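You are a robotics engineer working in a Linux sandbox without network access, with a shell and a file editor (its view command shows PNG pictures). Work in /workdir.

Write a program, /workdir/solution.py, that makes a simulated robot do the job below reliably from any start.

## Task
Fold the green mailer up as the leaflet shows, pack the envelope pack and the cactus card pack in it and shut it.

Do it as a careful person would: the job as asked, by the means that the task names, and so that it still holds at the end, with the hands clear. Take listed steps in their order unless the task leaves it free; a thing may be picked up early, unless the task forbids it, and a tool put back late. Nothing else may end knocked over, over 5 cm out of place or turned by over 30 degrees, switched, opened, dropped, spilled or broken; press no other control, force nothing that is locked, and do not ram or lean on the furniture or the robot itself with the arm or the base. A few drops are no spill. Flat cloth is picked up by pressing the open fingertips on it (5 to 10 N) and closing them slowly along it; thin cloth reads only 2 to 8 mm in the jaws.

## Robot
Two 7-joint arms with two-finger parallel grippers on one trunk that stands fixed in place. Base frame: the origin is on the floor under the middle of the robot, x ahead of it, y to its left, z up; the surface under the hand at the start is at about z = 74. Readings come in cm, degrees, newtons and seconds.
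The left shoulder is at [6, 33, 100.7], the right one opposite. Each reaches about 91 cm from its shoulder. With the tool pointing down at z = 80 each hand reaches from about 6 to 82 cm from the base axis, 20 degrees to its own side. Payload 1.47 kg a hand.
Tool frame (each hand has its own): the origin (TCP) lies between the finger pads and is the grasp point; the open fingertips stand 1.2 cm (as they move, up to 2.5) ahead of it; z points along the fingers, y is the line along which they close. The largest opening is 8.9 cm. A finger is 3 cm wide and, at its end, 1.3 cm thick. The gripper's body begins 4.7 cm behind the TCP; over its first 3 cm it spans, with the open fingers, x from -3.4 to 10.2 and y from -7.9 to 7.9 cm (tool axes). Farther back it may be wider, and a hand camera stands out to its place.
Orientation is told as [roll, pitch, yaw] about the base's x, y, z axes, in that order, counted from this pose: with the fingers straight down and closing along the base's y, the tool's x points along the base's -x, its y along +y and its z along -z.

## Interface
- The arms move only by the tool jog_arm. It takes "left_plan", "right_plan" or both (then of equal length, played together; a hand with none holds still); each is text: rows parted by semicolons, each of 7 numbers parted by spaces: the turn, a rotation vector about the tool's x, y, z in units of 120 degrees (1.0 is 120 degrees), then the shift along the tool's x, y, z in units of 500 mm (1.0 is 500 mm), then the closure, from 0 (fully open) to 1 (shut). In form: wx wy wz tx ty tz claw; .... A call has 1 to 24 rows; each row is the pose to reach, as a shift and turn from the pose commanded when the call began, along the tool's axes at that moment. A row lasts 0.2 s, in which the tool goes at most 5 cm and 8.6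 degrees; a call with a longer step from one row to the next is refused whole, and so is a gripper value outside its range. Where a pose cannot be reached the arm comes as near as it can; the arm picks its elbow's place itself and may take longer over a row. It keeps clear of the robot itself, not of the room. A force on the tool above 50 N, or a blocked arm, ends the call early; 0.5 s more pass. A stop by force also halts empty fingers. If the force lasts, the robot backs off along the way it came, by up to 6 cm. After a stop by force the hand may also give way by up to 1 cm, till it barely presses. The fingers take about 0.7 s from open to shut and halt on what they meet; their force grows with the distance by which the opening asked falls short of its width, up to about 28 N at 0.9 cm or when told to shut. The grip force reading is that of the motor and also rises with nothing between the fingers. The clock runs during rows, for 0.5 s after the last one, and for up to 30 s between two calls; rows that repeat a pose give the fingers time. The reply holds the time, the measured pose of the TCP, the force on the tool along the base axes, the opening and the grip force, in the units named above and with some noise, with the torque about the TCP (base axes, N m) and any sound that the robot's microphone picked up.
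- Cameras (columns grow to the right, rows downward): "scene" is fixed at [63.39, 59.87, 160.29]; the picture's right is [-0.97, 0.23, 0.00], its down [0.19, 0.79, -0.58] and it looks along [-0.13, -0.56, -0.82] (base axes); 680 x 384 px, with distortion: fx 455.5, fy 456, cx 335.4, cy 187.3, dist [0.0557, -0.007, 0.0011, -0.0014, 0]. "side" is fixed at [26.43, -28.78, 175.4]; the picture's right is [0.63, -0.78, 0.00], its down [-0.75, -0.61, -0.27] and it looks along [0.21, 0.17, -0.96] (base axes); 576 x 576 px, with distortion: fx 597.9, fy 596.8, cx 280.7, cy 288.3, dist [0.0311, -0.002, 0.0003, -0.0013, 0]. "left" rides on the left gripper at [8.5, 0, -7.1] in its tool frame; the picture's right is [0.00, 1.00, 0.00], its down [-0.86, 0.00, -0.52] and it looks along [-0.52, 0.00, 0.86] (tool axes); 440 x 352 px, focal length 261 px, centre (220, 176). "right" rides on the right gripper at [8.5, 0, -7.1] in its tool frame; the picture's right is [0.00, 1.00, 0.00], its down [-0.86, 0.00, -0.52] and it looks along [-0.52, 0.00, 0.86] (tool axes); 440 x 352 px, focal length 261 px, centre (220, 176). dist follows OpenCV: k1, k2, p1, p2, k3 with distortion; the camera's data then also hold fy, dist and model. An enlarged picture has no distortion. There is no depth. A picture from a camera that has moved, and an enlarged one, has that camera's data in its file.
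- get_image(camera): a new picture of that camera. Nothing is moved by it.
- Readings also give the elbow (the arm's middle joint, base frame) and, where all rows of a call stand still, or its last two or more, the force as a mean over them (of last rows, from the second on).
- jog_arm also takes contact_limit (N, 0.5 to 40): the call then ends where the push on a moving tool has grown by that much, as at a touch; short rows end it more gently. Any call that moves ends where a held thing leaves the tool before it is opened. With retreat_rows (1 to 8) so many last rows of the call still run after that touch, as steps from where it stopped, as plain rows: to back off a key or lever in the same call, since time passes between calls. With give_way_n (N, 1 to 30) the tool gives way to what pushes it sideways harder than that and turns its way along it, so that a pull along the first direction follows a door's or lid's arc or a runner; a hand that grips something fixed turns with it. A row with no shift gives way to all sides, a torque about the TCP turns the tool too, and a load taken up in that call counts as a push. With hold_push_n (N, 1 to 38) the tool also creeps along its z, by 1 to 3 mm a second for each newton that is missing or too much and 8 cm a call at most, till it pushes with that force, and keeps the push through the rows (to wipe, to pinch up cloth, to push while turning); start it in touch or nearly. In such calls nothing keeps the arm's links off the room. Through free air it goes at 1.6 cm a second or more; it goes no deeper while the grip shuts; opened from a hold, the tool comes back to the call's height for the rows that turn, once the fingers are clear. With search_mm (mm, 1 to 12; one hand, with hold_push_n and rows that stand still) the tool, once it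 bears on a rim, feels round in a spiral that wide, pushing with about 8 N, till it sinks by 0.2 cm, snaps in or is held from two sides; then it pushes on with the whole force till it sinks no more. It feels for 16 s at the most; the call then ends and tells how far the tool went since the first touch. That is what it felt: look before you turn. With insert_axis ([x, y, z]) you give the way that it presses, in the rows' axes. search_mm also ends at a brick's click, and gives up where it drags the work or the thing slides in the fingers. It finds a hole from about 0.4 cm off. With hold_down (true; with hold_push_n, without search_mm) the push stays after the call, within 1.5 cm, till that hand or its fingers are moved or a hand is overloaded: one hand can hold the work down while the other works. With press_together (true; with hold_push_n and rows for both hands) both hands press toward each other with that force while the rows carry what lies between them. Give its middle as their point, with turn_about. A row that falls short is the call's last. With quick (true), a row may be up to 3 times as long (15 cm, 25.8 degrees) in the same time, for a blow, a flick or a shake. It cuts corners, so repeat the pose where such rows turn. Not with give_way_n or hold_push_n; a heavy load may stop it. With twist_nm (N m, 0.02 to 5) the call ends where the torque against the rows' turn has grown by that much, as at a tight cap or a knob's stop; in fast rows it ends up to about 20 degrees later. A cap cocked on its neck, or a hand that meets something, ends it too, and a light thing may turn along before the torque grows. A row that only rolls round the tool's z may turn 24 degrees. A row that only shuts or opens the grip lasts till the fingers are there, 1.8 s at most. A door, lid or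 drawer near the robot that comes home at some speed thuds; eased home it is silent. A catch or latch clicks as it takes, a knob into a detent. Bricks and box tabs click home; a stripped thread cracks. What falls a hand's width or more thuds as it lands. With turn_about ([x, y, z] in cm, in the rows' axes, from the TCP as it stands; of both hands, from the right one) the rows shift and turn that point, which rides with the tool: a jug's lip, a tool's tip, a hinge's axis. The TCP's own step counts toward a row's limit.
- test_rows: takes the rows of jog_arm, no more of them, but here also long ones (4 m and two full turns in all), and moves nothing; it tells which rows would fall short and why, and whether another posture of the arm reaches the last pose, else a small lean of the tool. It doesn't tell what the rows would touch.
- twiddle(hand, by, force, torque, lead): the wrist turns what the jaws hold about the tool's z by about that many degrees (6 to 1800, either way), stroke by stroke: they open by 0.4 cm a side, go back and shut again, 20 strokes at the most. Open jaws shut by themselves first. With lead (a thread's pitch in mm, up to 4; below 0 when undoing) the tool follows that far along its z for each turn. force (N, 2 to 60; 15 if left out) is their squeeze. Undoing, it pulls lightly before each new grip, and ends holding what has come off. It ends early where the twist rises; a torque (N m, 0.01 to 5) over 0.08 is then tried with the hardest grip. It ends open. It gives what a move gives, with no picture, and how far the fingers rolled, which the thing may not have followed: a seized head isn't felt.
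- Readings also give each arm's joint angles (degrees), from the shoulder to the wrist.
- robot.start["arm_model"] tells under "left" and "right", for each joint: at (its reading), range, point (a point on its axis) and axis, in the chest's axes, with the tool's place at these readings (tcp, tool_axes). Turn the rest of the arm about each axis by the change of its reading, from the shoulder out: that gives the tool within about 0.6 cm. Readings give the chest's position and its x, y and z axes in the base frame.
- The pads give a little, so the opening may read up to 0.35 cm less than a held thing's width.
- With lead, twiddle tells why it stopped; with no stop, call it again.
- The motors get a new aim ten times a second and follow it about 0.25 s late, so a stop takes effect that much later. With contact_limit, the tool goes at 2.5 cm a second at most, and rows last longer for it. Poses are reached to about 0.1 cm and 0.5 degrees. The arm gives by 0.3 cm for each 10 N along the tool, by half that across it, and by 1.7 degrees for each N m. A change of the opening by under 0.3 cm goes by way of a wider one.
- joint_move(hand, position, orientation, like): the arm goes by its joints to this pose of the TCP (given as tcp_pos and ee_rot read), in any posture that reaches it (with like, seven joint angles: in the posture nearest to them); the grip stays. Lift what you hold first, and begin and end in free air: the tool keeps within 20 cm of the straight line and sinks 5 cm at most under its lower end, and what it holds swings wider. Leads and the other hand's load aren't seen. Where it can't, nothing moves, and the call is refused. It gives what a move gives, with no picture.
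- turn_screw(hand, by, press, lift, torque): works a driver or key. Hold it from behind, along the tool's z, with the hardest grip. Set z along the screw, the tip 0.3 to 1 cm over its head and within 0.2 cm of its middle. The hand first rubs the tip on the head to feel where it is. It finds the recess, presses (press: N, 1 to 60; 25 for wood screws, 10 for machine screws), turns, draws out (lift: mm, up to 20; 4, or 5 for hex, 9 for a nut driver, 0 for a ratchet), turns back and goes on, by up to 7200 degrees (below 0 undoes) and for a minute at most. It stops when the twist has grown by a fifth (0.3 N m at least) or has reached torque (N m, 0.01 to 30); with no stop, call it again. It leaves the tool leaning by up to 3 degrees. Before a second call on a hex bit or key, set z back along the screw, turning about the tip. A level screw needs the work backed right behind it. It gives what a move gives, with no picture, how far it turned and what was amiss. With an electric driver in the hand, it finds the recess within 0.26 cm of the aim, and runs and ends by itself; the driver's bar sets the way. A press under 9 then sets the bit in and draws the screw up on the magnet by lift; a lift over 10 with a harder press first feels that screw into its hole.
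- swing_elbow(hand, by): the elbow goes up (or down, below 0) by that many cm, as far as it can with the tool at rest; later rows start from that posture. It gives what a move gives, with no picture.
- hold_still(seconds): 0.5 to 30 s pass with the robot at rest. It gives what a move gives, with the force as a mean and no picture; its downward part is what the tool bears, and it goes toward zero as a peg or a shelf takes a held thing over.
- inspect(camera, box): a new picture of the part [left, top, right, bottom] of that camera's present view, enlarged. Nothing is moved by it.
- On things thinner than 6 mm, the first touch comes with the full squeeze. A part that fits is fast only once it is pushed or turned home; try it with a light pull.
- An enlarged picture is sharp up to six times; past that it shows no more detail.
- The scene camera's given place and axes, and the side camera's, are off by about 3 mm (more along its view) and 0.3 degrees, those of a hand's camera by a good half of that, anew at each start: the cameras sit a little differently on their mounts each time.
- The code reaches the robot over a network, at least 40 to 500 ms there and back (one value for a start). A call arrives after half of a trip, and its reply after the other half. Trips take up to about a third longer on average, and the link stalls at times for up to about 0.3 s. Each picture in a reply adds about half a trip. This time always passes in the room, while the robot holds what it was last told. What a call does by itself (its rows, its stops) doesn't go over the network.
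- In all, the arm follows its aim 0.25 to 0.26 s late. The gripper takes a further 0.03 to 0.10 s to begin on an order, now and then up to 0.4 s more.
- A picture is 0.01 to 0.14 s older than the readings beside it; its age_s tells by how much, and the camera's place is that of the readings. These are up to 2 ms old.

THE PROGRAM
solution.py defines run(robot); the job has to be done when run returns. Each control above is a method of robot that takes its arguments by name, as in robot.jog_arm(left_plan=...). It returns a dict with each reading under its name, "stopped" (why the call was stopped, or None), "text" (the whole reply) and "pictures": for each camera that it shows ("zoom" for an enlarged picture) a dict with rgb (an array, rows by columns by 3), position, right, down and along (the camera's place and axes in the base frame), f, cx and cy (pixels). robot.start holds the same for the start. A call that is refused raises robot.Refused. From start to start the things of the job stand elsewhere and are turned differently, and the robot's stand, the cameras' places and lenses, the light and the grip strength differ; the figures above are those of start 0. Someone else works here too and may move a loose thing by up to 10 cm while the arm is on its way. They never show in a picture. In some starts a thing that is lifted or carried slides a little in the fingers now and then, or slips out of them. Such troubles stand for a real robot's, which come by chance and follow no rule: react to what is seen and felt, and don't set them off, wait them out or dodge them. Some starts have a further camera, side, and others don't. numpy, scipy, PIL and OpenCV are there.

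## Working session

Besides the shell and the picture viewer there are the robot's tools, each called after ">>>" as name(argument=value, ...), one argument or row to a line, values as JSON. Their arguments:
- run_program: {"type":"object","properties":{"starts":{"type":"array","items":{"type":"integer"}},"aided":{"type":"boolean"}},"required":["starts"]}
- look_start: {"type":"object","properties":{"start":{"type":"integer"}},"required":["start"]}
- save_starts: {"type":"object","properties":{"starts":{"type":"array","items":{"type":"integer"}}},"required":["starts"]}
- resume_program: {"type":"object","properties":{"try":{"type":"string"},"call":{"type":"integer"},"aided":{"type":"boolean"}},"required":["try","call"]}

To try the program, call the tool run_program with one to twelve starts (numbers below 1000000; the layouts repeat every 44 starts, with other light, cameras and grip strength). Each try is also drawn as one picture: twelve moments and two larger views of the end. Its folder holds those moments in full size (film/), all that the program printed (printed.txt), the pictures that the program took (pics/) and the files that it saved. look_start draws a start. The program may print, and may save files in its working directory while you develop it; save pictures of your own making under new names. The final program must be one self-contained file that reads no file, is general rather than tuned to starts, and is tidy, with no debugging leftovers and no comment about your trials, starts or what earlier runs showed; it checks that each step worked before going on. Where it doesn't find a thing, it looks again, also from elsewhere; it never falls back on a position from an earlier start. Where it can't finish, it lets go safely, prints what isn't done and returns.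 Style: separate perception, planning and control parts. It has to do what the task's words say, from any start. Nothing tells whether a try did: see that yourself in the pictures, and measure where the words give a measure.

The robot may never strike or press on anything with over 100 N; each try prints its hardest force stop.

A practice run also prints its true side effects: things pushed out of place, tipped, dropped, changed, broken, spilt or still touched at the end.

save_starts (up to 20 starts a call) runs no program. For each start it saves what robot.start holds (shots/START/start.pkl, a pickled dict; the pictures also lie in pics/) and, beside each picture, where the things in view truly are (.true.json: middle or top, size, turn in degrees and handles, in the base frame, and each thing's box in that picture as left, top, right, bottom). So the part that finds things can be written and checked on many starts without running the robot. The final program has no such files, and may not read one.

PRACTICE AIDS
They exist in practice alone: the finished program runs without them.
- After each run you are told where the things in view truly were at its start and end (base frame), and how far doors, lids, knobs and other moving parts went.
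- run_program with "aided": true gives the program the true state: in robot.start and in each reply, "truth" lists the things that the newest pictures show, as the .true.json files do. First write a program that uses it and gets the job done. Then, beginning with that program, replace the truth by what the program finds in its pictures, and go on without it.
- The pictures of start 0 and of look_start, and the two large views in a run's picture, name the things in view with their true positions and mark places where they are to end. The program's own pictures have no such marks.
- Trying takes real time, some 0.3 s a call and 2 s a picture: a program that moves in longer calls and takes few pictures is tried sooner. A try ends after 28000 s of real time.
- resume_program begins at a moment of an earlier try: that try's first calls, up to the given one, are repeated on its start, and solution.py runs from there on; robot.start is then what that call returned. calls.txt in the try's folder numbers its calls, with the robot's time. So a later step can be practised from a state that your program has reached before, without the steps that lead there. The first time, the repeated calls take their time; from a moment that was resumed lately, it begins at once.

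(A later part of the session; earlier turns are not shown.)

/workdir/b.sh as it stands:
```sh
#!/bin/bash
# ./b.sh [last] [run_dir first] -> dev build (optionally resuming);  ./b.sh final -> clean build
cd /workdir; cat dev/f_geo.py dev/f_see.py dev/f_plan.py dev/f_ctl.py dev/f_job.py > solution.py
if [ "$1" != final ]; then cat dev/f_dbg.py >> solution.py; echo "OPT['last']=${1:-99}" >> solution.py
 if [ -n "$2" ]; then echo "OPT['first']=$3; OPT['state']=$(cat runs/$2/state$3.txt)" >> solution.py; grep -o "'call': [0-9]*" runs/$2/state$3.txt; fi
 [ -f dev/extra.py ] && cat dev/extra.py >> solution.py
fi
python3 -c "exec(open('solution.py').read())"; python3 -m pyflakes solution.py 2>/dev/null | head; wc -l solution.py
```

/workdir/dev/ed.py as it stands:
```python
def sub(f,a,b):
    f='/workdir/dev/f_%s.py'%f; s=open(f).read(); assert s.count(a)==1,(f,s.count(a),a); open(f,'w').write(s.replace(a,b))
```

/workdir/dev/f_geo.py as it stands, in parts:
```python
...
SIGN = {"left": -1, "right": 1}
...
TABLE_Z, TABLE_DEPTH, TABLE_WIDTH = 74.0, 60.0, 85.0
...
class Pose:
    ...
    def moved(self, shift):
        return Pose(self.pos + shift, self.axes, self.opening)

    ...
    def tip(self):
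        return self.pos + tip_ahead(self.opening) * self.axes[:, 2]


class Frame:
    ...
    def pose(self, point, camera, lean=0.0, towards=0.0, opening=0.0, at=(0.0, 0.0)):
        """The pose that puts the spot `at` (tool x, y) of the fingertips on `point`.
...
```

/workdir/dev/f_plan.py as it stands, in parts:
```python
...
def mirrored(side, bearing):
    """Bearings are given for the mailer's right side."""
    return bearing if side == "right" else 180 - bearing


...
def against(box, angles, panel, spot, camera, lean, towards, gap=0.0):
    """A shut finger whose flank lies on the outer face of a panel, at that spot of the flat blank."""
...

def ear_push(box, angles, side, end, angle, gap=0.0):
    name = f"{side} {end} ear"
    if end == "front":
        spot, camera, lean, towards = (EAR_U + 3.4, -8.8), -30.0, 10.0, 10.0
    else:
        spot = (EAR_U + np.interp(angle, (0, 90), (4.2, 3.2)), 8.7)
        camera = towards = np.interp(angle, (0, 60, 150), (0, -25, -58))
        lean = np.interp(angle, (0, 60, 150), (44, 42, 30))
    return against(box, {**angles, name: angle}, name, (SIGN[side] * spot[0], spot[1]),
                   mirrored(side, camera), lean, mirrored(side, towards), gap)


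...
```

```bash
cd /workdir; sed -n 251,608p dev/f_job.py
```

```text
        for _ in range(3):
            if arms.move({"left": [arms.aim["left"].moved((shift + flex) / 3)]}, speed=1.5, hold_push_n=28):
                break
        self.unpin()
        self.scene.stand = self.scene.stand.shifted(0.8 * shift)

    def push_off(self, pinch, length):
        """Holds the blank down and pushes the stand off it. The card creeps out only bit by bit."""
        arms, stand = self.arms, self.scene.stand
        start = pinch_push(stand, self.scene.stand_home, pinch)
        arms.park("left")
        arms.fly("right", start.moved(7 * pinch.way), 96)
        arms.go("right", start.moved(2 * pinch.way))
        arms.go("right", start.moved(1.1 * pinch.way), speed=3)
        try:
            self.pin(pinch)
        except OutOfReach:
            # The robot keeps its arms further apart than that in this posture.
            self.apart += 1.5
            return self.hands_off()
        taut = arms.aim["left"].moved(0.06 * (arms.force("left") @ pinch.way + 11) * pinch.way)
        arms.move({"left": [taut] * 6}, speed=1.5, hold_push_n=35, hold_down=True)
        gone, push, hardest, slack = -0.8, 0.0, 0.0, 0.0
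        for _ in range(120):
            gone += np.clip((30 - push) * 0.05, -0.2, 0.8)
            if arms.move({"right": [start.moved(-gone * pinch.way)] * (22 if push > 20 else 4)}, speed=1.5):
                break
            push = arms.force("right") @ pinch.way
            if push > 8 and hardest < 20:
                # The blank follows the stand till the left arm is taut.
                slack = np.clip(gone - 1.8, 0, 2)
            hardest = max(hardest, push)
            if gone > length + slack + 0.05 * push or hardest > 15 and push < 7:
                break
        arms.move({"right": [arms.aim["right"].moved(4 * pinch.way)]}, speed=3)
        self.unpin()
        self.scene.stand = stand.shifted(-pinch.way * min(gone, length))
        arms.park("left")
        arms.park("right")

    def push_aside(self):
        """Pushes the stand to the right by its board's edge."""
        arms, stand = self.arms, self.scene.stand
        start, right = edge_push(stand), stand.axes[:, 0]
        shift = drift(stand, self.scene.stand_home) * right
        arms.fly("left", start.moved(-2.5 * right), 96)
        arms.move({"left": [start.moved(shift)]}, speed=2, contact_limit=12)
        arms.go("left", arms.aim["left"].moved(-2 * right).back(4), speed=6)
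        self.scene.stand = stand.shifted(shift)

    def push_home(self):
        arms, stand = self.arms, self.scene.stand
        along, shift = way_home(stand, self.scene.stand_home)
        start, normal = board_push(stand, along), stand.axes[:, 1]
        arms.park("left")
        arms.fly("right", start.moved(-2 * normal), 96)
        arms.move({"right": [start, start.moved(shift)]}, speed=2, contact_limit=12)
        arms.go("right", arms.aim["right"].moved(-4 * normal), speed=6)
        self.scene.stand = self.scene.stand_home
        arms.park("right")

    # The front and back walls

    def raise_back_wall(self):
        """Tips all behind the front wall up, which creases that wall too, and then folds the back wall over."""
        if self.scene.angles.get("back", 0) > 55:
            return
        if not at_station(self.scene.box, wall_station(self.scene.table, self.scene.stand_home)):
            self.lay_out_blank()
        arms, box = self.arms, self.scene.box
        path, hold, inner = under_the_tuck(box), blank_hold(box, -8.3), blank_hold(box, -4.2)
        arms.fly("left", path[0])
        self.approach("right", hold.moved(Z * 0.8))
        arms.press("right", 14)
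        arms.go("left", *path[1:], speed=10)
        arms.go("left", *lid_arc(box, -WALL_V, (28, 35, 42, 49, 56, 63, 70, 76, 82, 88, 88)), speed=14)
        arms.go("left", *lid_arc(box, -WALL_V, (80, 70, 60, 50, 40, 30)), *lid_arc(box, WALL_V, (32,)), speed=16)
        arms.go("right", hold.moved(Z * 2.5), inner.moved(Z * 2.5), inner.moved(Z * 0.9), speed=7)
        arms.press("right", 15)
        arms.go("left", *lid_arc(box, WALL_V, range(40, 101, 10)), speed=10)
        arms.go("left", wall_push(box, BACK, -2, WALL_V + 10 * cos(97), 10 * sin(97), 44),
                *wall_arc(box, BACK, -2, (95,)), speed=8)
        arms.go("left", *wall_arc(box, BACK, -2, (100, 110, 120, 130, 136, 141, 141, 141)), speed=6)
        arms.wait(20)
        arms.go("left", *wall_arc(box, BACK, -2, (130, 110, 90, 75)), wall_push(box, BACK, -2, 13, 5, 42), speed=10)
        arms.go("right", arms.aim["right"].moved(Z * 3), arms.aim["right"].moved(box.axes @ (0, -10, 12)))
        arms.go("left", wall_push(box, BACK, -2, 22, 10, 42))
        self.scene.angles = {"back": 76, "lid": -5, "front": 35}
        self.scene.locate({"back": 10, "lid": 4, "front": 12})
        if self.scene.angles["back"] < 55:
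            raise Failed("the back wall doesn't stand")

    def raise_front_wall(self):
        arms, box = self.arms, self.scene.box
        arms.fly("right", wall_push(box, FRONT, -6, 14, 1.6, 25))
        self.approach("left", box.pose((9.5, 2.0, CARD + 0.8), FRONT, 9, FRONT, FULL_OPENING))
        arms.press("left", 18)
        arms.go("right", wall_push(box, FRONT, -6, 10.4, 1.6, 25), speed=6)
        arms.go("right", *wall_arc(box, FRONT, -6, (30, 45, *range(60, 141, 10))), speed=6)
        arms.go("right", *wall_arc(box, FRONT, -6, (150, 156, 161, 161, 161)), speed=2)
        arms.wait(25)
        arms.go("right", *wall_arc(box, FRONT, -6, (150, 130, 110, 90, 75)), wall_push(box, FRONT, -6, 13, 5, 42),
                speed=10)
        arms.go("left", arms.aim["left"].moved(Z * 12))
        self.scene.angles.update({"front": 88, "left front ear": -20, "right front ear": -20})
        self.scene.locate({"back": 5, "lid": 3, "front": 10, "left front ear": 12, "right front ear": 12})
        if self.scene.angles["front"] < 70:
            raise Failed("the front wall doesn't stand")

    def bring_box(self):
        arms, scene = self.arms, self.scene
        station = box_station(scene.table, scene.stand)
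        scene.packs = dict.fromkeys(PACKS)
        self.make_room()
        for _ in range(4):
            if scene.box.distance(station) < 2.5 and abs(wrap(scene.box.yaw - station.yaw)) < 7:
                return
            grips = [carry_grip(frame) for frame in route(scene.box, station, scene.angles, scene.table, scene.stand)]
            arms.park("right")
            self.take_wall("left", grips[0])
            arms.go("left", *[grip.opened(0) for grip in grips[2::2]], speed=12, spin=30)
            arms.let_go("left", distance=8)
            scene.box = station
            scene.locate({"back": 5, "lid": 3, "front": 5})
        raise Failed("the mailer didn't come along")

    def take_wall(self, hand, grip):
        self.approach(hand, grip.back(6))
        self.arms.go(hand, grip, speed=8)
        if not 0.07 < self.arms.grip(hand, 0) < 1.0:
            raise Failed(f"the {hand} hand didn't get hold of the card")

    # The ears and the side walls

    def fold_ears(self):
        arms, scene = self.arms, self.scene
        for side in ("right", "left"):
            ears = [f"{side} {end} ear" for end in ("back", "front")]
            if min(scene.angles.get(ear, 0) for ear in ears) > 55:
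                continue
            arms.park(side)
            self.take_wall(other(side), wall_grip(scene.box, other(side)))
            walls = {"back": scene.angles["back"] + 3, "front": 90}
            for end, first, seconds, settled in (("back", (0,), 0.5, 75), ("front", (-30, -15, 0), 20, 85)):
                def push(angle, gap=0.0):
                    return ear_push(scene.box, walls, side, end, angle, gap)

                near = push(first[0], 1.2)
                arms.fly(side, near.back(8)) if end == "back" else arms.travel(side, near.back(8), 90)
                arms.go(side, near, speed=12)
                arms.go(side, *map(push, (*first, 20, 40, 60, 80, 100, 120, 135, 150, 150, 150)), speed=8)
                arms.wait(seconds)
                arms.go(side, push(120), push(100), push(80), push(80).back(8), speed=12)
                scene.angles[f"{side} {end} ear"] = settled
            arms.let_go(other(side))
            scene.locate({"back": 4, "lid": 3, **dict.fromkeys(ears, 12)})
            if min(scene.angles[ear] for ear in ears) < 45:
                raise Failed(f"the {side} ears don't point inward")

    def roll_right_wall(self):
        """The left hand sets the back wall upright by its ear, or the other ear would block the roll."""
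        arms, scene = self.arms, self.scene
        if "right" in scene.locked:
            return
        wall, ear = scene.angles["back"], 74
        arms.park("left")
        self.take_wall("right", wall_grip(scene.box, "right", 2.7 if scene.is_raised("right") else 4.3))
        self.take_wall("left", ear_grip(scene.box, wall, ear))
        arms.go("left", *[ear_grip(scene.box, angle, ear).opened(0) for angle in ((wall + 88.5) / 2, 88.5)], speed=4)
        arms.press("left", 9)
        arms.let_go("right")
        scene.angles["back"] = 88
        self.roll("right", 9.9)
        arms.let_go("left", 3)

    def roll_left_wall(self):
        arms, scene = self.arms, self.scene
        if "left" not in scene.locked:
            if arms.aim["right"].opening > 0:
                arms.park("left")
                self.take_wall("right", roll_pinch(scene.box, "right", 2.2, 2.6))
            scene.locate({"back": 4, "lid": 4}, ["left"])
            self.roll("left", SIDE_U)
            arms.let_go("left", 3, 8)
        scene.locate({"back": 4, "lid": 4})

    def roll(self, side, foot):
        """Rolls a flap over the ears till it locks, while the other hand holds the box."""
        arms, scene = self.arms, self.scene
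        if scene.is_raised(side):
            below = at_flap(scene.box, side, 5, -0.5, 0, 35, "outer")
            arms.fly(side, below.back(9))
            arms.go(side, below, speed=8)
        else:
            self.lift_flap(side, foot)
        scene.angles.update({side + " outer": 50, side + " top": 40, side + " inner": 50})
        try:
            self.curl(side)
            if scene.locked:
                arms.let_go(other(side), 3)
            self.latch(side)
        except Failed:
            arms.move({side: [*roll_way(scene.box, side)[::-1], at_flap(scene.box, side, 11, -1, 0, 45, "outer")]}, speed=6)
            raise
        scene.locked.append(side)
        scene.angles.update({side + " outer": 90, side + " top": 87, side + " inner": 93,
                             side + " back ear": 90, side + " front ear": 90})

    def lift_flap(self, side, foot):
        """Rocks the box so that the open jaws get under the flat flap, and raises that as the box comes down."""
        arms, box, holder = self.arms, self.scene.box, other(side)
        hold = arms.aim[holder]
        arms.fly(side, at_flap(box, side, 15.5, -1.5, 25, 0, "inner"))
        arms.go(holder, *[rocked(box, hold, holder, angle, foot) for angle in (8, 16, 25)], speed=5, spin=20)
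        arms.go(side, *[at_flap(box, side, along, above, 25, 0, "inner") for along, above in (
            (10.3, -1.5), (10, 0.8), (8.4, 3), (6.4, 3.85), (4.6, 3.85))], speed=8)
        stages = ((25, 10), (16, 24), (8, 38), (0, 52))
        arms.both({holder: [rocked(box, hold, holder, rock, foot) for rock, _ in stages],
                   side: [at_flap(box, side, 5, 0, rock, wall, "outer") for rock, wall in stages]}, speed=6, spin=20)

    def curl(self, side):
        """Turns the raised flap over the ears and down into the box."""
        arms, box = self.arms, self.scene.box
        way = roll_way(box, side)
        arms.go(side, *way[:4], speed=6)
        for pose in way[4:]:
            arms.go(side, pose, speed=6, spin=30)
            if np.linalg.norm(arms.force(side)) > 14:
                raise Failed(f"the {side} wall's roll is blocked")
        arms.go(side, roll_pinch(box, side, 2.6, 1.4), speed=2)

    def latch(self, side):
        """Strokes down the rolled wall with the jaws shut harder each time, till its tabs click into the base."""
        arms, box = self.arms, self.scene.box
        for squeeze in (0.25, 0.25, 0.15, 0.0):
            arms.go(side, roll_pinch(box, side, 4.0, 1.2), speed=3)
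            arms.grip(side, squeeze)
            arms.move({side: [roll_pinch(box, side, 1.9, squeeze)] * 8}, speed=1, contact_limit=36)
            clicked = "click" in arms.heard
            arms.grip(side, 1.2)
            if clicked:
                arms.go(side, roll_pinch(box, side, 2.2, 1.2), speed=2)
                return arms.grip(side, 0)
        raise Failed(f"the {side} wall's tabs didn't click")

    # The packs and the lid

    def pack(self):
        for pack in PACKS[len(self.scene.packed):]:
            self.arms.park("left")
            self.stow(pack)
            self.scene.packed.append(pack)
        self.scene.locate({"back": 4, "lid": 4})

    def stow(self, pack):
        """Brings a pack into the mailer, low over the table as far as that goes."""
        scene, box = self.scene, self.scene.box
        place, doorstep = pack_place(box), pack_doorstep(box)
        for _ in range(4):
            frame = scene.locate_pack(pack)
            if scene.level(frame) and lies_well(box, frame, pack):
                return
            frame, lean = self.pick(pack, [OFF_THE_LID])
            if scene.level(frame):
                self.carry(pack, place, lean, scene.level(frame) + 1.2)
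            else:
                for stop in way_to_doorstep(box, frame):
                    self.carry(pack, stop, lean, 2.8)
                self.carry(pack, place, lean, WALL_H + 1.8)
                if has_moved(scene.view("right"), box, scene.angles):
                    raise Failed("the mailer has moved")
            if not self.set_down(pack, place, lean) and self.arms.aim["right"].opening == 0:
                # The pack has shifted in the jaws and caught on a wall.
                self.carry(pack, doorstep, lean, WALL_H + 2.5)
                self.set_down(pack, doorstep, lean)
        raise Failed(f"the {pack.name} doesn't lie well in the mailer")

    def shut_lid(self):
        scene = self.scene
        if lid_slope(scene.angles) < 115 and scene.angles.get("left wing", 0) < 45:
            self.crease_tuck()
            self.fold_wings()
            self.lower_lid()
        elif lid_slope(scene.angles) > 155 and scene.angles["tuck"] > 70:
            self.arms.fly("right", lid_push(scene.box, scene.angles, lid_slope(scene.angles), 2))
        else:
            raise Failed("the lid is half shut and can't be taken up again")
        self.press_lid()
        scene.locate({"lid": 8, "tuck": 15})
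        if lid_slope(scene.angles) < 172 or scene.angles["tuck"] < 70:
            raise Failed("the lid isn't shut")

    def crease_tuck(self):
        """The left hand takes the lid by its flat wing and keeps it; the right one bends the tuck flap."""
        arms, scene, box, angles = self.arms, self.scene, self.scene.box, self.scene.angles
        arms.park("right")
        self.approach("left", lid_pose(box, angles, "left", 16, 11.7, 0, 4))
        arms.go("left", lid_pose(box, angles, "left", 7.1, 7.6, 0, 4), speed=8)
        arms.go("left", lid_pose(box, angles, "left", 7.1, 7.6, 0, 0.3).opened(0))
        arms.fly("right", tuck_crease(box, angles, 0, 1.5))
        arms.go("right", *[tuck_crease(box, angles, angle) for angle in (0, 20, 40, 60, 80, 100, 118, 118)], speed=5)
        arms.go("right", *[tuck_crease(box, angles, angle) for angle in (100, 80)], tuck_crease(box, angles, 70).back(6),
                speed=10)
        angles["tuck"] = 45
        scene.locate({"tuck": 25}, ["right"])
        if scene.angles["tuck"] < 30:
            raise Failed("the tuck flap isn't creased")

    def fold_wings(self):
        """Each hand in turn holds the lid while the other folds a wing. Both end with their wing clamped."""
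        arms, box, angles = self.arms, self.scene.box, self.scene.angles
        right, left = wing_way(box, angles, "right"), wing_way(box, angles, "left")
        arms.fly("right", right[0])
        arms.go("right", right[1], speed=12)
        arms.go("right", *right[2:], speed=5)
        arms.grip("left", 3)
        arms.go("left", lid_pose(box, angles, "left", 17, 11.7, 0, 4), *left[:2], speed=12)
        arms.go("left", *left[2:], speed=5)
        angles.update({"left wing": 100, "right wing": 100})

    def lower_lid(self):
        """The left hand lowers the lid while the right one steers the tuck flap in and then takes the lid over."""
        arms, box, angles = self.arms, self.scene.box, self.scene.angles

        def release(hand, slope, inward):
            for pose in wing_release(box, angles, hand, slope, inward):
                arms.go(hand, pose, speed=7)

        arms.both({hand: [wing_clamp(box, angles, hand, slope) for slope in (90, 105, 120, 135)] for hand in HANDS},
                  speed=6, spin=20)
        release("right", 135, -0.5)
        arms.fly("right", tuck_push(box, angles, 135, 55, 4.4, 2.5), 100)
        stages = ((135, 60, 4.4), (137, 80, 4.4), (141, 100, 4.4), (147, 112, 4.2), (153, 112, 3.5), (159, 106, 2.4))
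        arms.both({"right": [tuck_push(box, angles, *stage) for stage in stages],
                   "left": [wing_clamp(box, angles, "left", stage[0]) for stage in stages]}, speed=4, spin=15)
        arms.go("right", *[tuck_push(box, angles, 159, 106, down, 2) for down in (2.4, -3)],
                *[lid_push(box, angles, 159, gap) for gap in (1.5, 0.1)], speed=8)
        release("left", 159, -0.6)
        self.scene.angles = at_slope(angles, 159, tuck=100)

    def press_lid(self):
        arms, box, angles = self.arms, self.scene.box, self.scene.angles
        arms.go("right", *[lid_push(box, angles, slope) for slope in np.linspace(lid_slope(angles), 176, 4)[1:]], speed=3)
        arms.press("right", 6)
        arms.wait(15)
        arms.go("right", arms.aim["right"].moved(Z * 10), speed=6)
        self.scene.angles = at_slope(angles, 180, tuck=90)


def run(robot):
    job = Job(robot)
    for name, action, hinges in job.steps():
        reason = job.attempt(action, hinges)
        if reason:
            print(f"Not done from {name} on: {reason}")
            return
    job.hands_off()
    print("The mailer is folded, packed and shut.")
```

```bash
cd /workdir; sed -n '/^21[5-9] /,/^24[4] /p' runs/063_start31/log.txt | cut -c1-260; echo; sed -n '/^5[5-9] /,/^66 /p' runs/063_start31/log.txt | cut -c1-240 | head -20; echo; sed -n '/^5[7-9] /,/^66 /p' runs/063_start30/log.txt | cut -c1-240| head -20; ls runs/063_start31 | head -30
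```

```text
56 106s slide:1303 L(-0.1,8.6,0.3)w8.9 
60 116s slide:1305 L(1.4,8.5,0.1)w8.9F(-3,-1,10) GM(49.2,22.2,74.1|130) 
61 120s slide:1305 L(1.2,8.3,0.1)w8.9F(1,1,3)q15,7,11,151,-5,22,40 GM(46.1,19.3,74.1|116) stopped in row 13 (left hand): the force on the tool passed its limit at 50 N (the readings are from after the
62 121s slide:1306 L(1.1,8.4,3.1)w8.9 
  * fit call 66 v1 s1 err(-0.21,0.13|-0.3) q0.001 
  * stand err(0.00,0.20|0.0) 78.2,-19.7|-93
69 135s slide:1303 L(0.1,-8.4,0.1)w8.9 
72 144s slide:1305 L(-0.0,-8.5,0.1)w8.9F(3,-3,10) GM(44.6,19.2,74.1|90) 
73 150s slide:1305 L(-1.9,-7.9,0.3)w8.9F(3,2,7) GM(43.8,16.0,74.1|69) 
74 151s slide:1305 L(-1.4,-8.2,0.2)w8.9F(-3,-3,8) GM(45.3,16.3,74.1|65) 
75 153s slide:1306 L(-1.2,-8.1,2.7)w8.9 
  * fit call 79 v1 s1 err(-0.19,0.22|0.3) q0.000 
  * stand err(0.05,0.32|0.1) 78.3,-19.6|-93
82 168s slide:1303 L(0.3,-8.4,0.2)w8.9 
85 177s slide:1305 L(-0.4,-8.2,0.2)w8.9F(4,-2,9) GM(40.3,17.6,74.1|30) 
86 180s slide:1305 L(-0.5,-8.1,0.1)w8.9F(-1,-3,9) GM(37.4,15.2,74.1|15) 
87 182s slide:1306 L(-0.7,-7.8,2.7)w8.9 
  * fit call 91 v1 s1 err(-0.21,0.29|-0.2) q0.001 
  * stand err(0.18,0.33|0.1) 78.4,-19.6|-93
94 198s slide:1303 L(-0.4,-8.3,0.3)w8.9 

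calls.txt
film
film.png
log.txt
pics
printed.txt
solution.py
state0.txt
state1.txt
state10.txt
state11.txt
state2.txt
state3.txt
state4.txt
state5.txt
state6.txt
state7.txt
state8.txt
state9.txt
```

```bash
cd /workdir; cat dev/f_dbg.py
```

```text
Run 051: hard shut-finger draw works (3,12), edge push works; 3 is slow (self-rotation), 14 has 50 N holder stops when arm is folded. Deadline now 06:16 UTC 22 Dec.
Run 052: hard press + slide on the BASE panel gives 50 N spikes (any dir, servo or not); back wall / outer wall are fine.
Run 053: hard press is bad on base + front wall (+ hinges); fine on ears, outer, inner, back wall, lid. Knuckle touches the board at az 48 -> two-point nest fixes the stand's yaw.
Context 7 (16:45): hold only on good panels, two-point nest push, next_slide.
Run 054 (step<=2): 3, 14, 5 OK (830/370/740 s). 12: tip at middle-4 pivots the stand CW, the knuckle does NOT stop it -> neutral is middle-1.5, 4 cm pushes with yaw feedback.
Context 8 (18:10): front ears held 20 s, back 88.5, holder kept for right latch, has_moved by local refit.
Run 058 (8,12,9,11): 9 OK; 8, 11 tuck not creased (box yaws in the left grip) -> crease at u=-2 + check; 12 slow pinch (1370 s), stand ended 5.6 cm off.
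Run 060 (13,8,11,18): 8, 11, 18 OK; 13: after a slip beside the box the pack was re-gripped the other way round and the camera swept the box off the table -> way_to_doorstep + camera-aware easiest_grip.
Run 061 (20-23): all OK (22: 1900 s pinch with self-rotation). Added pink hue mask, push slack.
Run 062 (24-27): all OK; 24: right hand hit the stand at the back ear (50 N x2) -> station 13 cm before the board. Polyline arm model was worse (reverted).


# ======== development layer (never in the final program)
import builtins, pickle, base64, sys, traceback, time
np.set_printoptions(precision=1, suppress=True, linewidth=250)
LOG, TRUTH, SEEN, G = [], {}, {}, {'calls': 0, 't': 0}
OPT = dict(first=0, last=99, state=None, moves=True, hook=None, tmax=2500)
NAMES = {'back wall': 'back', 'front wall': 'front', 'tuck flap': 'tuck', 'lid': 'lid'}
for _s in HANDS: NAMES.update({f'{_s} back ear': f'{_s} back ear', f'{_s} front ear': f'{_s} front ear', f'{_s} outer wall': f'{_s} outer', f'{_s} wall top': f'{_s} top', f'{_s} inner wall': f'{_s} inner', f'{_s} lid wing': f'{_s} wing'})
def print(*a): LOG.append(' '.join(map(str, a)))
def short(n): return ''.join(w[0] for w in n.split()) if ' ' in n else n[:4]
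def changes():
    out = ''
    for n, t in TRUTH.items():
        if 'now' in t:
            if abs(t['now'] - SEEN.get(n, 0)) > 2.5: SEEN[n] = t['now']; out += ' %s=%.0f' % (short(n), t['now'])
        elif 'yaw' in t and 'centre' in t:
            p = np.r_[t['centre'], t['yaw'] / 5, t.get('tilt', 0) / 5]
            if n not in SEEN or np.abs(p - SEEN[n]).max() > .45: SEEN[n] = p; out += ' %s(%.1f,%.1f,%.1f|%.0f%s)' % (short(n).upper(), *t['centre'], t['yaw'], '/%d' % t['tilt'] if t.get('tilt') else '')
    return out
def true_box():
    m = TRUTH.get('green mailer')
    return m and Frame(*m['centre'][:2], m['yaw'])
def note(text):
    return ' | '.join(l[:110] for l in text.split('\n') if not l.startswith(('t:', 'left_', 'right_', 'chest')) and 'joints allow' not in l and 'stops so far' not in l and l.strip())
class Spy:
    def __init__(s, r): s.__dict__['r'] = r
    def __getattr__(s, k):
        f = getattr(s.r, k)
        if k in ('start', 'Refused'): return f
        def g(**kw):
            G['calls'] += 1
            if G['t'] > OPT['tmax']: raise TimeoutError('dev time limit')
            try: r = f(**kw)
            except s.r.Refused as e: print('  REFUSED', k, str(e)[:200]); raise
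            TRUTH.update({t['name'].replace('green mailer ', ''): t for t in r.get('truth', [])}); G['t'] = r.get('t', G['t'])
            if k in ('jog_arm', 'joint_move', 'hold_still'):
                fr = sys._getframe(1); chain = []
                while fr: chain.append((fr.f_code.co_name, fr.f_lineno, type(fr.f_locals.get('self')).__name__)); fr = fr.f_back
                names = [c[0] for c in chain]; top = next((c for c in chain if c[2] in ('Job', 'Scene')), chain[0])
                ch, nt = changes(), note(r['text']); B = true_box() or G['job'].scene.box or WORLD
                nt = '' if 'changed by as much' in nt and 'hear' not in nt else nt
                quiet = any(n in names for n in ('fly', 'travel', 'lean', 'park'))
                if ch or nt or not quiet:
                    o = '%d %.0fs %s:%d' % (G['calls'], r['t'], top[0][:9], top[1])
                    for h in HANDS:
                        F = np.array(r.get(h + '_mean force', r[h + '_ft_force']))
                        if h + '_plan' in kw or kw.get('hand') == h or np.linalg.norm(F) > 2.5:
                            ax = Rotation.from_euler('xyz', r[h + '_ee_rot'], degrees=True).as_matrix() @ TOOL_DOWN; w = min(8.9, r[h + '_grip_width'])
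                            o += ' %s(%.1f,%.1f,%.1f)w%.1f' % (h[0].upper(), *B.local(Pose(r[h + '_tcp_pos'], ax, w).tip()), w)
                            if top[0] == 'latch': o += 'g%.0f' % r[h + '_grasp_force']
                            if np.linalg.norm(F) > 2: o += 'F(%.0f,%.0f,%.0f)' % tuple(B.axes.T @ F)
                            if nt and 'hear' not in nt: o += 'q' + ','.join('%.0f' % q for q in r[h + '_joint angles'])
                    print(o + ch, nt)
            return r
        return g
def err(F, n, m=360):
    t = TRUTH.get(n)
    return 'none' if F is None else '(%.1f,%.1f|%.0f)' % (*F.origin[:2], F.yaw) if not t else 'err(%.2f,%.2f|%.1f)' % (*(F.origin[:2] - t['centre'][:2]), (F.yaw - t['yaw'] + m / 2) % m - m / 2)
_fit = fit_mailer
def fit_mailer(views, guess, angles, unsure, spread):
    B, a, q = _fit(views, guess, angles, unsure, spread); T = {NAMES[n]: t['now'] for n, t in TRUTH.items() if n in NAMES}
    print('  * fit call %d v%d s%.0f %s q%.3f' % (G['calls'], len(views), spread, err(B, 'green mailer'), q), *['%s %.0f/%.0f' % (short(n), a[n], T.get(n, -99)) for n in unsure], changes())
    return B, a, q
_fp = find_pack
def find_pack(view, pack, *a, **k):
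    F = _fp(view, pack, *a, **k); print('  * pack', short(pack.name), err(F, pack.name, 180), changes()); return F
_fs = find_stand
def find_stand(*a):
    F = _fs(*a); print('  * stand', err(F, 'mailer leaflet'), F and '%.1f,%.1f|%.0f' % (*F.origin[:2], F.yaw)); return F
_hm = has_moved
def has_moved(view, box, angles):
    m = _hm(view, box, angles)
    print('  * confirm call %d' % G['calls'], 'MOVED' if m else '', err(box, 'green mailer'))
    if m: pickle.dump((view.position, view.axes, view.focal, view.centre, view.green().astype(np.float16), plain(box), angles), open('confirm%d.pkl' % G['calls'], 'wb'))
    return m
_pi = find_pinch
def find_pinch(*a):
    p = _pi(*a)
    if p: print('  * pinch t=%.0f way %.0f depth %.1f middle %.1f hold' % (G['t'], bearing_of(p.way), p.depth, p.middle[0] + 21), a[0].local(p.hold)[:2], 'dist %.0f' % np.linalg.norm(p.hold - a[1].world(p.middle)))
    return p
def plain(v):
    return ('F', *map(float, v.origin[:2]), float(v.yaw)) if isinstance(v, Frame) else ('P', v.pos.tolist(), v.axes.tolist(), float(v.opening)) if isinstance(v, Pose) else ('T', *map(float, v)) if isinstance(v, Table) \
        else ('D', [(k.name if isinstance(k, Pack) else k, plain(x)) for k, x in v.items()]) if isinstance(v, dict) else ('L', [getattr(p, 'name', p) for p in v]) if isinstance(v, list) else ('A', v.tolist()) if isinstance(v, np.ndarray) else ('V', float(v) if isinstance(v, np.floating) else v)
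def unplain(v):
    k = v[0]; P = {p.name: p for p in PACKS}
    return Frame(*v[1:]) if k == 'F' else Pose(v[1], np.array(v[2]), v[3]) if k == 'P' else Table(*v[1:]) if k == 'T' else {P.get(n, n): unplain(x) for n, x in v[1]} if k == 'D' else [P.get(n, n) for n in v[1]] if k == 'L' else np.array(v[1], np.float32) if k == 'A' else v[1]
_steps = Job.steps
def steps(job):
    G['job'] = job; out = []
    if OPT['state']:
        st = OPT['state']; G['calls'] += st['call']
        for k, v in st['scene'].items(): setattr(job.scene, k, unplain(v))
        job.arms.aim = unplain(st['aim']); job.arms.fixes = dict.fromkeys(HANDS, 6)
    def wrap_step(i, name, f):
        def g():
            print('#### %d %s call %d t=%.0f' % (i, name, G['calls'], G['t']))
            if not G.get(i):
                G[i] = 1; open('state%d.txt' % i, 'w').write(repr(dict(call=G['calls'], aim=plain(job.arms.aim), scene={k: plain(v) for k, v in vars(job.scene).items() if k not in ('robot', 'arms')})))
            try: return f()
            except Exception as e:
                print('!!!! ' + ' < '.join('%s:%d' % (f.name, f.lineno) for f in traceback.extract_tb(e.__traceback__)[:0:-1]), repr(e)[:300]); raise
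            finally: open('log.txt', 'w').write('\n'.join(LOG) + '\n')
        return g
    S = list(_steps(job)) + [('end', lambda: OPT['hook'] and OPT['hook'](job), None)]
    return [(n, wrap_step(i, n, f), h) for i, (n, f, h) in enumerate(S) if OPT['first'] <= i <= OPT['last']] + ([('end', wrap_step(OPT['last'] + 1, 'end', S[-1][1]), None)] if OPT['last'] < len(S) - 1 else [])
Job.steps = steps
_run = run
def run(robot):
    if OPT['state'] and 'left_tcp_pos' not in robot.start: robot.start = robot.hold_still(seconds=.5); G['calls'] += 1
    try: _run(Spy(robot))
    except Exception as e: print('CRASH ' + ' < '.join('%s:%d' % (f.name, f.lineno) for f in traceback.extract_tb(e.__traceback__)[::-1]), repr(e)[:300])
    finally: open('log.txt', 'w').write('\n'.join(LOG) + '\n'); builtins.print(LOG[-1][-200:])
```

```bash
cd /workdir; awk '/#### 6/{f=1} /#### 7/{f=0} f' runs/063_start31/log.txt | cut -c1-250 | sed -n 1,60p; echo; awk '/#### 2/{f=1} /#### 3/{f=0} f' runs/063_start30/log.txt | cut -c1-200 | head; echo; grep "stand err" runs/063_start28/log.txt | sed -n '1p;$p'
```

```text
#### 6 folding the ears in call 186 t=429
  * confirm call 191  err(0.12,0.06|0.0)
192 445s take_wall:1448 L(-4.4,-5.8,3.1)w3.9 
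193 447s take_wall:1449 L(-4.4,-5.9,3.1)w0.2 
197 454s fold_ears:1469 R(13.0,10.1,1.6)w0.0 
198 457s fold_ears:1470 R(6.5,4.2,3.5)w0.0 bw=61 rbe=144 
199 459s fold_ears:1471 
200 461s fold_ears:1472 R(15.2,1.3,10.0)w0.0 rbe=79 
203 466s fold_ears:1469 R(10.3,-10.0,3.0)w0.0 
204 470s fold_ears:1470 R(6.3,-2.9,3.0)w0.0 rfe=150 
205 491s fold_ears:1471 
206 493s fold_ears:1472 R(12.5,-2.6,10.9)w0.0 rfe=90 
207 494s fold_ears:1474 L(-4.3,-5.8,3.1)w4.0 
208 496s fold_ears:1474 L(-7.4,-5.8,9.4)w4.0 
  * fit call 216 v2 s2 err(0.17,0.05|-0.1) q0.005 back 60/60 lid -1/-0 rbe 84/79 rfe 85/90 
  * confirm call 221  err(0.17,0.05|-0.1)
222 524s take_wall:1448 R(4.3,-5.7,3.1)w4.0 
223 525s take_wall:1449 R(4.3,-5.9,3.2)w0.2 
227 532s fold_ears:1469 L(-13.2,10.4,1.2)w0.0q-8,38,11,105,52,50,52 stopped in row 4 (left hand): the force on the tool passed its limit at 50 N (the readings are from after the 
!!!! both:937 < go:940 < fold_ears:1469 Failed('the left arm was stopped: stopped in row 4 (left hand): the force on the tool passed its limit at 50 N (the readings are from after the stop); the commanded pose is now the measured one')
228 534s hands_off:1206 L(-13.3,10.4,1.1)w2.0 
229 536s hands_off:1207 L(-18.7,10.5,6.8)w2.0 
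230 537s hands_off:1206 R(4.3,-5.9,3.1)w2.2 
231 539s hands_off:1207 R(7.8,-5.9,10.0)w2.2 
  * fit call 243 v2 s2 err(0.12,0.03|-0.1) q0.006 back 60/60 lid -0/-0 lbe 2/1 lfe -32/-31 rbe 85/79 rfe 94/90 
#### 6 folding the ears in call 243 t=556
  * confirm call 248  err(0.12,0.03|-0.1)
249 575s take_wall:1448 R(4.4,-5.7,3.0)w4.0 
250 576s take_wall:1449 R(4.4,-5.9,3.0)w0.2 
254 584s fold_ears:1469 L(-13.0,10.4,0.9)w0.0F(-0,1,2) 
255 588s fold_ears:1470 L(-6.6,5.1,3.7)w0.0 bw=57 lbe=146 
256 589s fold_ears:1471 
257 592s fold_ears:1472 L(-15.1,1.7,10.2)w0.0 lbe=80 
260 596s fold_ears:1469 L(-10.3,-9.9,3.1)w0.0 
261 600s fold_ears:1470 L(-6.5,-3.1,3.1)w0.0 lfe=150 
262 621s fold_ears:1471 
263 623s fold_ears:1472 L(-12.5,-2.6,10.9)w0.0 lfe=90 
264 624s fold_ears:1474 R(4.3,-5.9,3.1)w4.0 
265 626s fold_ears:1474 R(7.3,-5.9,9.3)w4.0 
  * fit call 273 v2 s2 err(0.20,0.03|-0.0) q0.008 back 58/58 lid -1/-0 lbe 86/80 lfe 85/90 

#### 2 laying out the blank call 50 t=79
  * fit call 53 v1 s1 err(-0.23,-0.10|-0.6) q0.000 
  * stand err(-0.13,0.10|0.0) 88.8,-8.9|-90
56 92s slide:1303 L(0.1,8.7,0.2)w8.9 
60 101s slide:1305 L(-0.9,8.6,0.1)w8.9F(1,2,9) GM(47.5,22.7,74.1|-71) 
61 106s slide:1305 L(-0.6,8.4,0.1)w8.9F(-3,-4,10) GM(47.9,22.9,74.1|-43) 
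62 107s slide:1305 L(-0.7,8.3,0.2)w8.9F(-1,1,2)q20,24,-15,127,10,32,55 stopped in row 2 (left hand): the force on the tool passed its limit at 50 N (the readings are from after the 
63 108s slide:1306 L(-0.8,8.3,3.3)w8.9 
  * fit call 67 v1 s1 err(-0.17,-0.10|0.1) q0.000 
  * stand err(-0.09,0.00|0.0) 88.8,-9.0|-90

  * stand err(-0.49,-0.16|-0.5) 88.4,-19.2|-90
  * stand err(-0.18,0.11|0.1) 90.2,-18.7|-90
```

```bash
cd /workdir; awk '/#### 3/{f=1} /#### 6/{f=0} f' runs/063_start31/log.txt | cut -c1-200; for d in runs/06[0-3]*; do echo -n "$d: "; awk '/#### 5/{f=1} /#### 6/{f=0} f' $d/log.txt | grep "fit call" | tail -1 | cut -c1-120; done
```

```text
#### 3 raising the back wall call 103 t=215
  * confirm call 108  err(-0.13,0.31|-0.3)
109 231s raise_bac:1393 R(1.8,-6.8,1.1)w6.0 
113 240s raise_bac:1394 L(2.0,21.4,8.8)w0.0F(-1,3,-0) R(2.0,-6.7,0.9)w6.1F(-1,-1,12) GM(40.3,16.6,74.9|3/8) lid=13 bw=14 fw=8 
114 245s raise_bac:1395 L(1.8,0.7,26.3)w0.0 R(2.1,-2.3,0.9)w6.1F(-1,-2,12) GM(40.5,12.2,79.8|3/76) lid=9 fw=76 
115 249s raise_bac:1396 L(2.0,20.7,7.0)w0.0F(-2,5,2) R(2.0,-6.7,0.9)w6.1F(-1,-2,12) GM(40.3,16.6,74.9|3/8) bw=10 fw=8 
116 250s raise_bac:1397 R(1.8,-5.3,2.0)w5.9q44,26,1,121,68,24,72 GM(40.3,15.2,75.9|3/18) lid=1 bw=0 fw=23 stopped in row 3 (right hand): the held thing left the tool; the commanded pose is now the mea
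117 252s raise_bac:1397 R(2.1,-1.5,1.7)w5.9 GM(40.3,15.4,75.6|3/15) bw=4 
118 254s raise_bac:1398 R(2.1,-1.6,1.5)w5.9F(-2,-1,3) GM(40.3,15.5,75.2|3/11) lid=6 bw=8 
119 256s raise_bac:1398 R(2.1,-1.5,1.4)w5.9F(-0,1,5) bw=10 
120 257s raise_bac:1398 R(2.0,-1.5,1.2)w6.0F(-0,1,6) GM(40.3,15.5,74.7|3/6) lid=9 bw=14 
121 259s raise_bac:1398 R(2.1,-1.6,1.0)w6.0F(-1,0,7) GM(40.3,15.6,74.4|3/3) bw=19 
122 260s raise_bac:1398 R(2.1,-1.6,0.9)w6.0F(0,2,7) GM(40.3,15.6,74.1|3) bw=23 
125 267s raise_bac:1399 L(1.9,5.2,15.2)w0.0 R(2.1,-1.6,0.9)w6.1F(-1,1,11) bw=90 
126 269s raise_bac:1400 L(2.2,8.2,4.1)w0.0 R(2.1,-1.6,0.9)w6.1F(-1,-0,13) lid=1 bw=78 
127 272s raise_bac:1402 L(1.9,4.9,2.4)w0.0F(-1,2,4) R(2.0,-1.7,0.9)w6.1F(-1,-0,13) lid=-8 bw=128 
128 293s raise_bac:1403 L(1.9,5.0,2.4)w0.0F(-1,2,4) R(2.1,-1.6,0.9)w6.1F(-1,-0,13) 
129 295s raise_bac:1404 L(2.1,15.5,3.8)w0.0 R(2.1,-1.6,1.0)w6.1F(-2,0,12) lid=-0 bw=70 
130 296s raise_bac:1405 R(2.2,-2.0,3.4)w5.9F(2,-1,3)q47,28,1,117,63,24,80 stopped in row 3 (right hand): the held thing left the tool; the commanded pose is now the measured one
131 298s raise_bac:1405 R(1.8,-11.4,12.0)w5.9 
132 300s raise_bac:1406 L(2.1,24.6,9.0)w0.0 
  * fit call 140 v2 s2 err(0.09,0.00|-0.1) q0.010 back 71/70 lid -1/-0 fron 21/23 
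#### 4 raising the front wall call 140 t=311
  * confirm call 145  err(0.09,0.00|-0.1)
146 329s raise_fro:1416 L(9.6,2.0,0.4)w8.9 
150 335s raise_fro:1417 L(9.7,1.9,0.4)w8.9F(-5,4,16) R(-6.0,-11.8,0.9)w0.0 fw=29 
151 339s raise_fro:1418 L(9.7,2.0,0.3)w8.9F(-5,3,16) R(-5.8,-3.6,2.7)w0.0F(-2,-3,2) fw=139 
152 341s raise_fro:1419 L(9.6,2.0,0.3)w8.9F(-2,3,15) R(-5.9,-3.0,1.8)w0.0F(-1,-6,9) fw=154 rfe=-38 lfe=-38 
153 367s raise_fro:1420 L(9.6,2.0,0.3)w8.9F(-2,3,15) R(-5.8,-3.0,1.5)w0.0F(0,-2,4) fw=157 rfe=-57 lfe=-57 
154 369s raise_fro:1421 L(9.6,2.0,0.3)w8.9F(-2,3,15) R(-5.8,-14.2,4.0)w0.0 fw=94 rfe=-31 lfe=-31 
155 371s raise_fro:1423 L(9.5,2.2,11.7)w8.9 
  * fit call 163 v2 s2 err(0.14,0.08|0.2) q0.013 back 70/69 lid -1/-0 fron 97/94 lfe -32/-31 rfe -31/-31 
#### 5 turning the mailer to the robot call 163 t=382
  * pack ep err(0.15,-0.10|0.0) 
  * pack ccp err(0.10,-0.10|0.0) 
  * confirm call 174  err(0.14,0.08|0.2)
175 410s take_wall:1448 L(2.1,-5.7,3.2)w3.9 
176 411s take_wall:1449 L(2.1,-5.9,3.2)w0.2 fw=90 
177 416s bring_box:1440 L(2.2,-5.9,3.2)w0.2 GM(50.0,3.1,74.1|-90) bw=68 
178 417s bring_box:1441 L(2.2,-5.9,3.2)w4.0 
179 419s bring_box:1441 L(2.1,-5.9,11.0)w4.0 
  * fit call 186 v2 s2 err(0.12,0.06|0.0) q0.004 back 68/68 lid -0/-0 fron 92/90 
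runs/060_start11:   * fit call 335 v2 s2 err(-0.10,0.08|0.1) q0.000 back 75/74 lid -7/-6 fron 94/90 
runs/060_start13:   * fit call 407 v2 s2 err(0.36,-0.03|0.2) q0.003 back 76/74 lid -7/-6 fron 94/90 
runs/060_start18:   * fit call 543 v2 s2 err(0.29,-0.06|-0.2) q0.007 back 77/76 lid -9/-8 fron 91/90 
runs/060_start8:   * fit call 156 v2 s2 err(0.05,0.02|-0.6) q0.000 back 77/75 lid -8/-7 fron 92/90 
runs/061_start20:   * fit call 355 v2 s2 err(0.17,-0.22|0.0) q0.012 back 79/78 lid -9/-8 fron 93/90 
runs/061_start21:   * fit call 153 v2 s2 err(0.24,0.07|0.0) q0.001 back 75/74 lid -8/-6 fron 92/90 
runs/061_start22:   * fit call 1050 v2 s2 err(-0.01,0.02|-0.5) q0.008 back 69/67 lid -3/-0 fron 95/90 
runs/061_start23:   * fit call 261 v2 s2 err(-0.01,0.11|0.2) q0.006 back 66/65 lid -1/-0 fron 92/90 
runs/062_start24:   * fit call 207 v2 s2 err(0.32,-0.10|-0.3) q0.014 back 73/70 lid -3/-0 fron 93/90 
runs/062_start25:   * fit call 258 v2 s2 err(0.28,-0.09|0.1) q0.002 back 76/75 lid -8/-6 fron 93/90 
runs/062_start26:   * fit call 240 v2 s2 err(0.22,0.03|0.3) q0.000 back 70/69 lid -0/-0 fron 93/90 
runs/062_start27:   * fit call 290 v2 s2 err(0.06,-0.32|0.1) q0.015 back 79/77 lid -12/-8 fron 94/90 
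runs/063_start28:   * fit call 299 v2 s2 err(-0.18,-0.14|-0.3) q0.000 back 77/76 lid -7/-6 fron 93/90 
runs/063_start29:   * fit call 151 v2 s2 err(0.33,-0.20|0.1) q0.001 back 77/76 lid -9/-7 fron 93/90 
runs/063_start30:   * fit call 164 v2 s2 err(0.05,0.18|0.0) q0.000 back 74/73 lid -5/-4 fron 91/90 
runs/063_start31:   * fit call 186 v2 s2 err(0.12,0.06|0.0) q0.004 back 68/68 lid -0/-0 fron 92/90 
runs/063_start68:   * fit call 203 v2 s2 err(0.04,-0.30|-0.1) q0.012 back 77/76 lid -10/-8 fron 92/90 
```

```bash
cd /workdir; cat > /tmp/e.py <<'EOF'
exec(open('/workdir/dev/ed.py').read())
sub('plan','''    return against(box, {**angles, name: angle}, name, (SIGN[side] * spot[0], spot[1]),
                   mirrored(side, camera), lean, mirrored(side, towards), gap)
''','''    pose = against(box, {**angles, name: angle}, name, (SIGN[side] * spot[0], spot[1]),
                   mirrored(side, camera), lean, mirrored(side, towards), gap)
    return pose.moved(Z * max(0.0, TABLE_Z + 1.7 - pose.tip()[2]))
''')
sub('plan','''def ear_push(box, angles, side, end, angle, gap=0.0):
''','''def ear_push(box, angles, side, end, angle, gap=0.0):
    """A finger on an ear that stands at that angle to its wall. It stays clear of the table if the wall sags."""
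''')
EOF
python3 /tmp/e.py; ./b.sh; python3 dev/mock.py 2>&1 | tail -3; ls runs | grep -E "^0(4[7-9]|5|6)" | sed 's/_start/ /' | awk '{a[$2%44]=a[$2%44]" "$1} END{for(k in a) print k":"a[k]}' | sort -n
```

```text
1794 solution.py
  warn look 1093 right reach 46 twist -175
The mailer is folded, packed and shut.
  calls 357 t=751 []
0: 047
1: 047
3: 047 048 049 050 051 054
4: 048 049
5: 054
6: 048
7: 047
8: 048 055 056 057 058 060
9: 058
10: 048
11: 058 060
12: 048 050 051 054 058
13: 059 060
14: 048 049 050 051 052 053 054
15: 059
16: 048 049 050
17: 059
18: 060
19: 059
20: 061
21: 061
22: 061
23: 061
24: 062 063
25: 062
26: 062
27: 062
28: 063
29: 063
30: 063
31: 063
```

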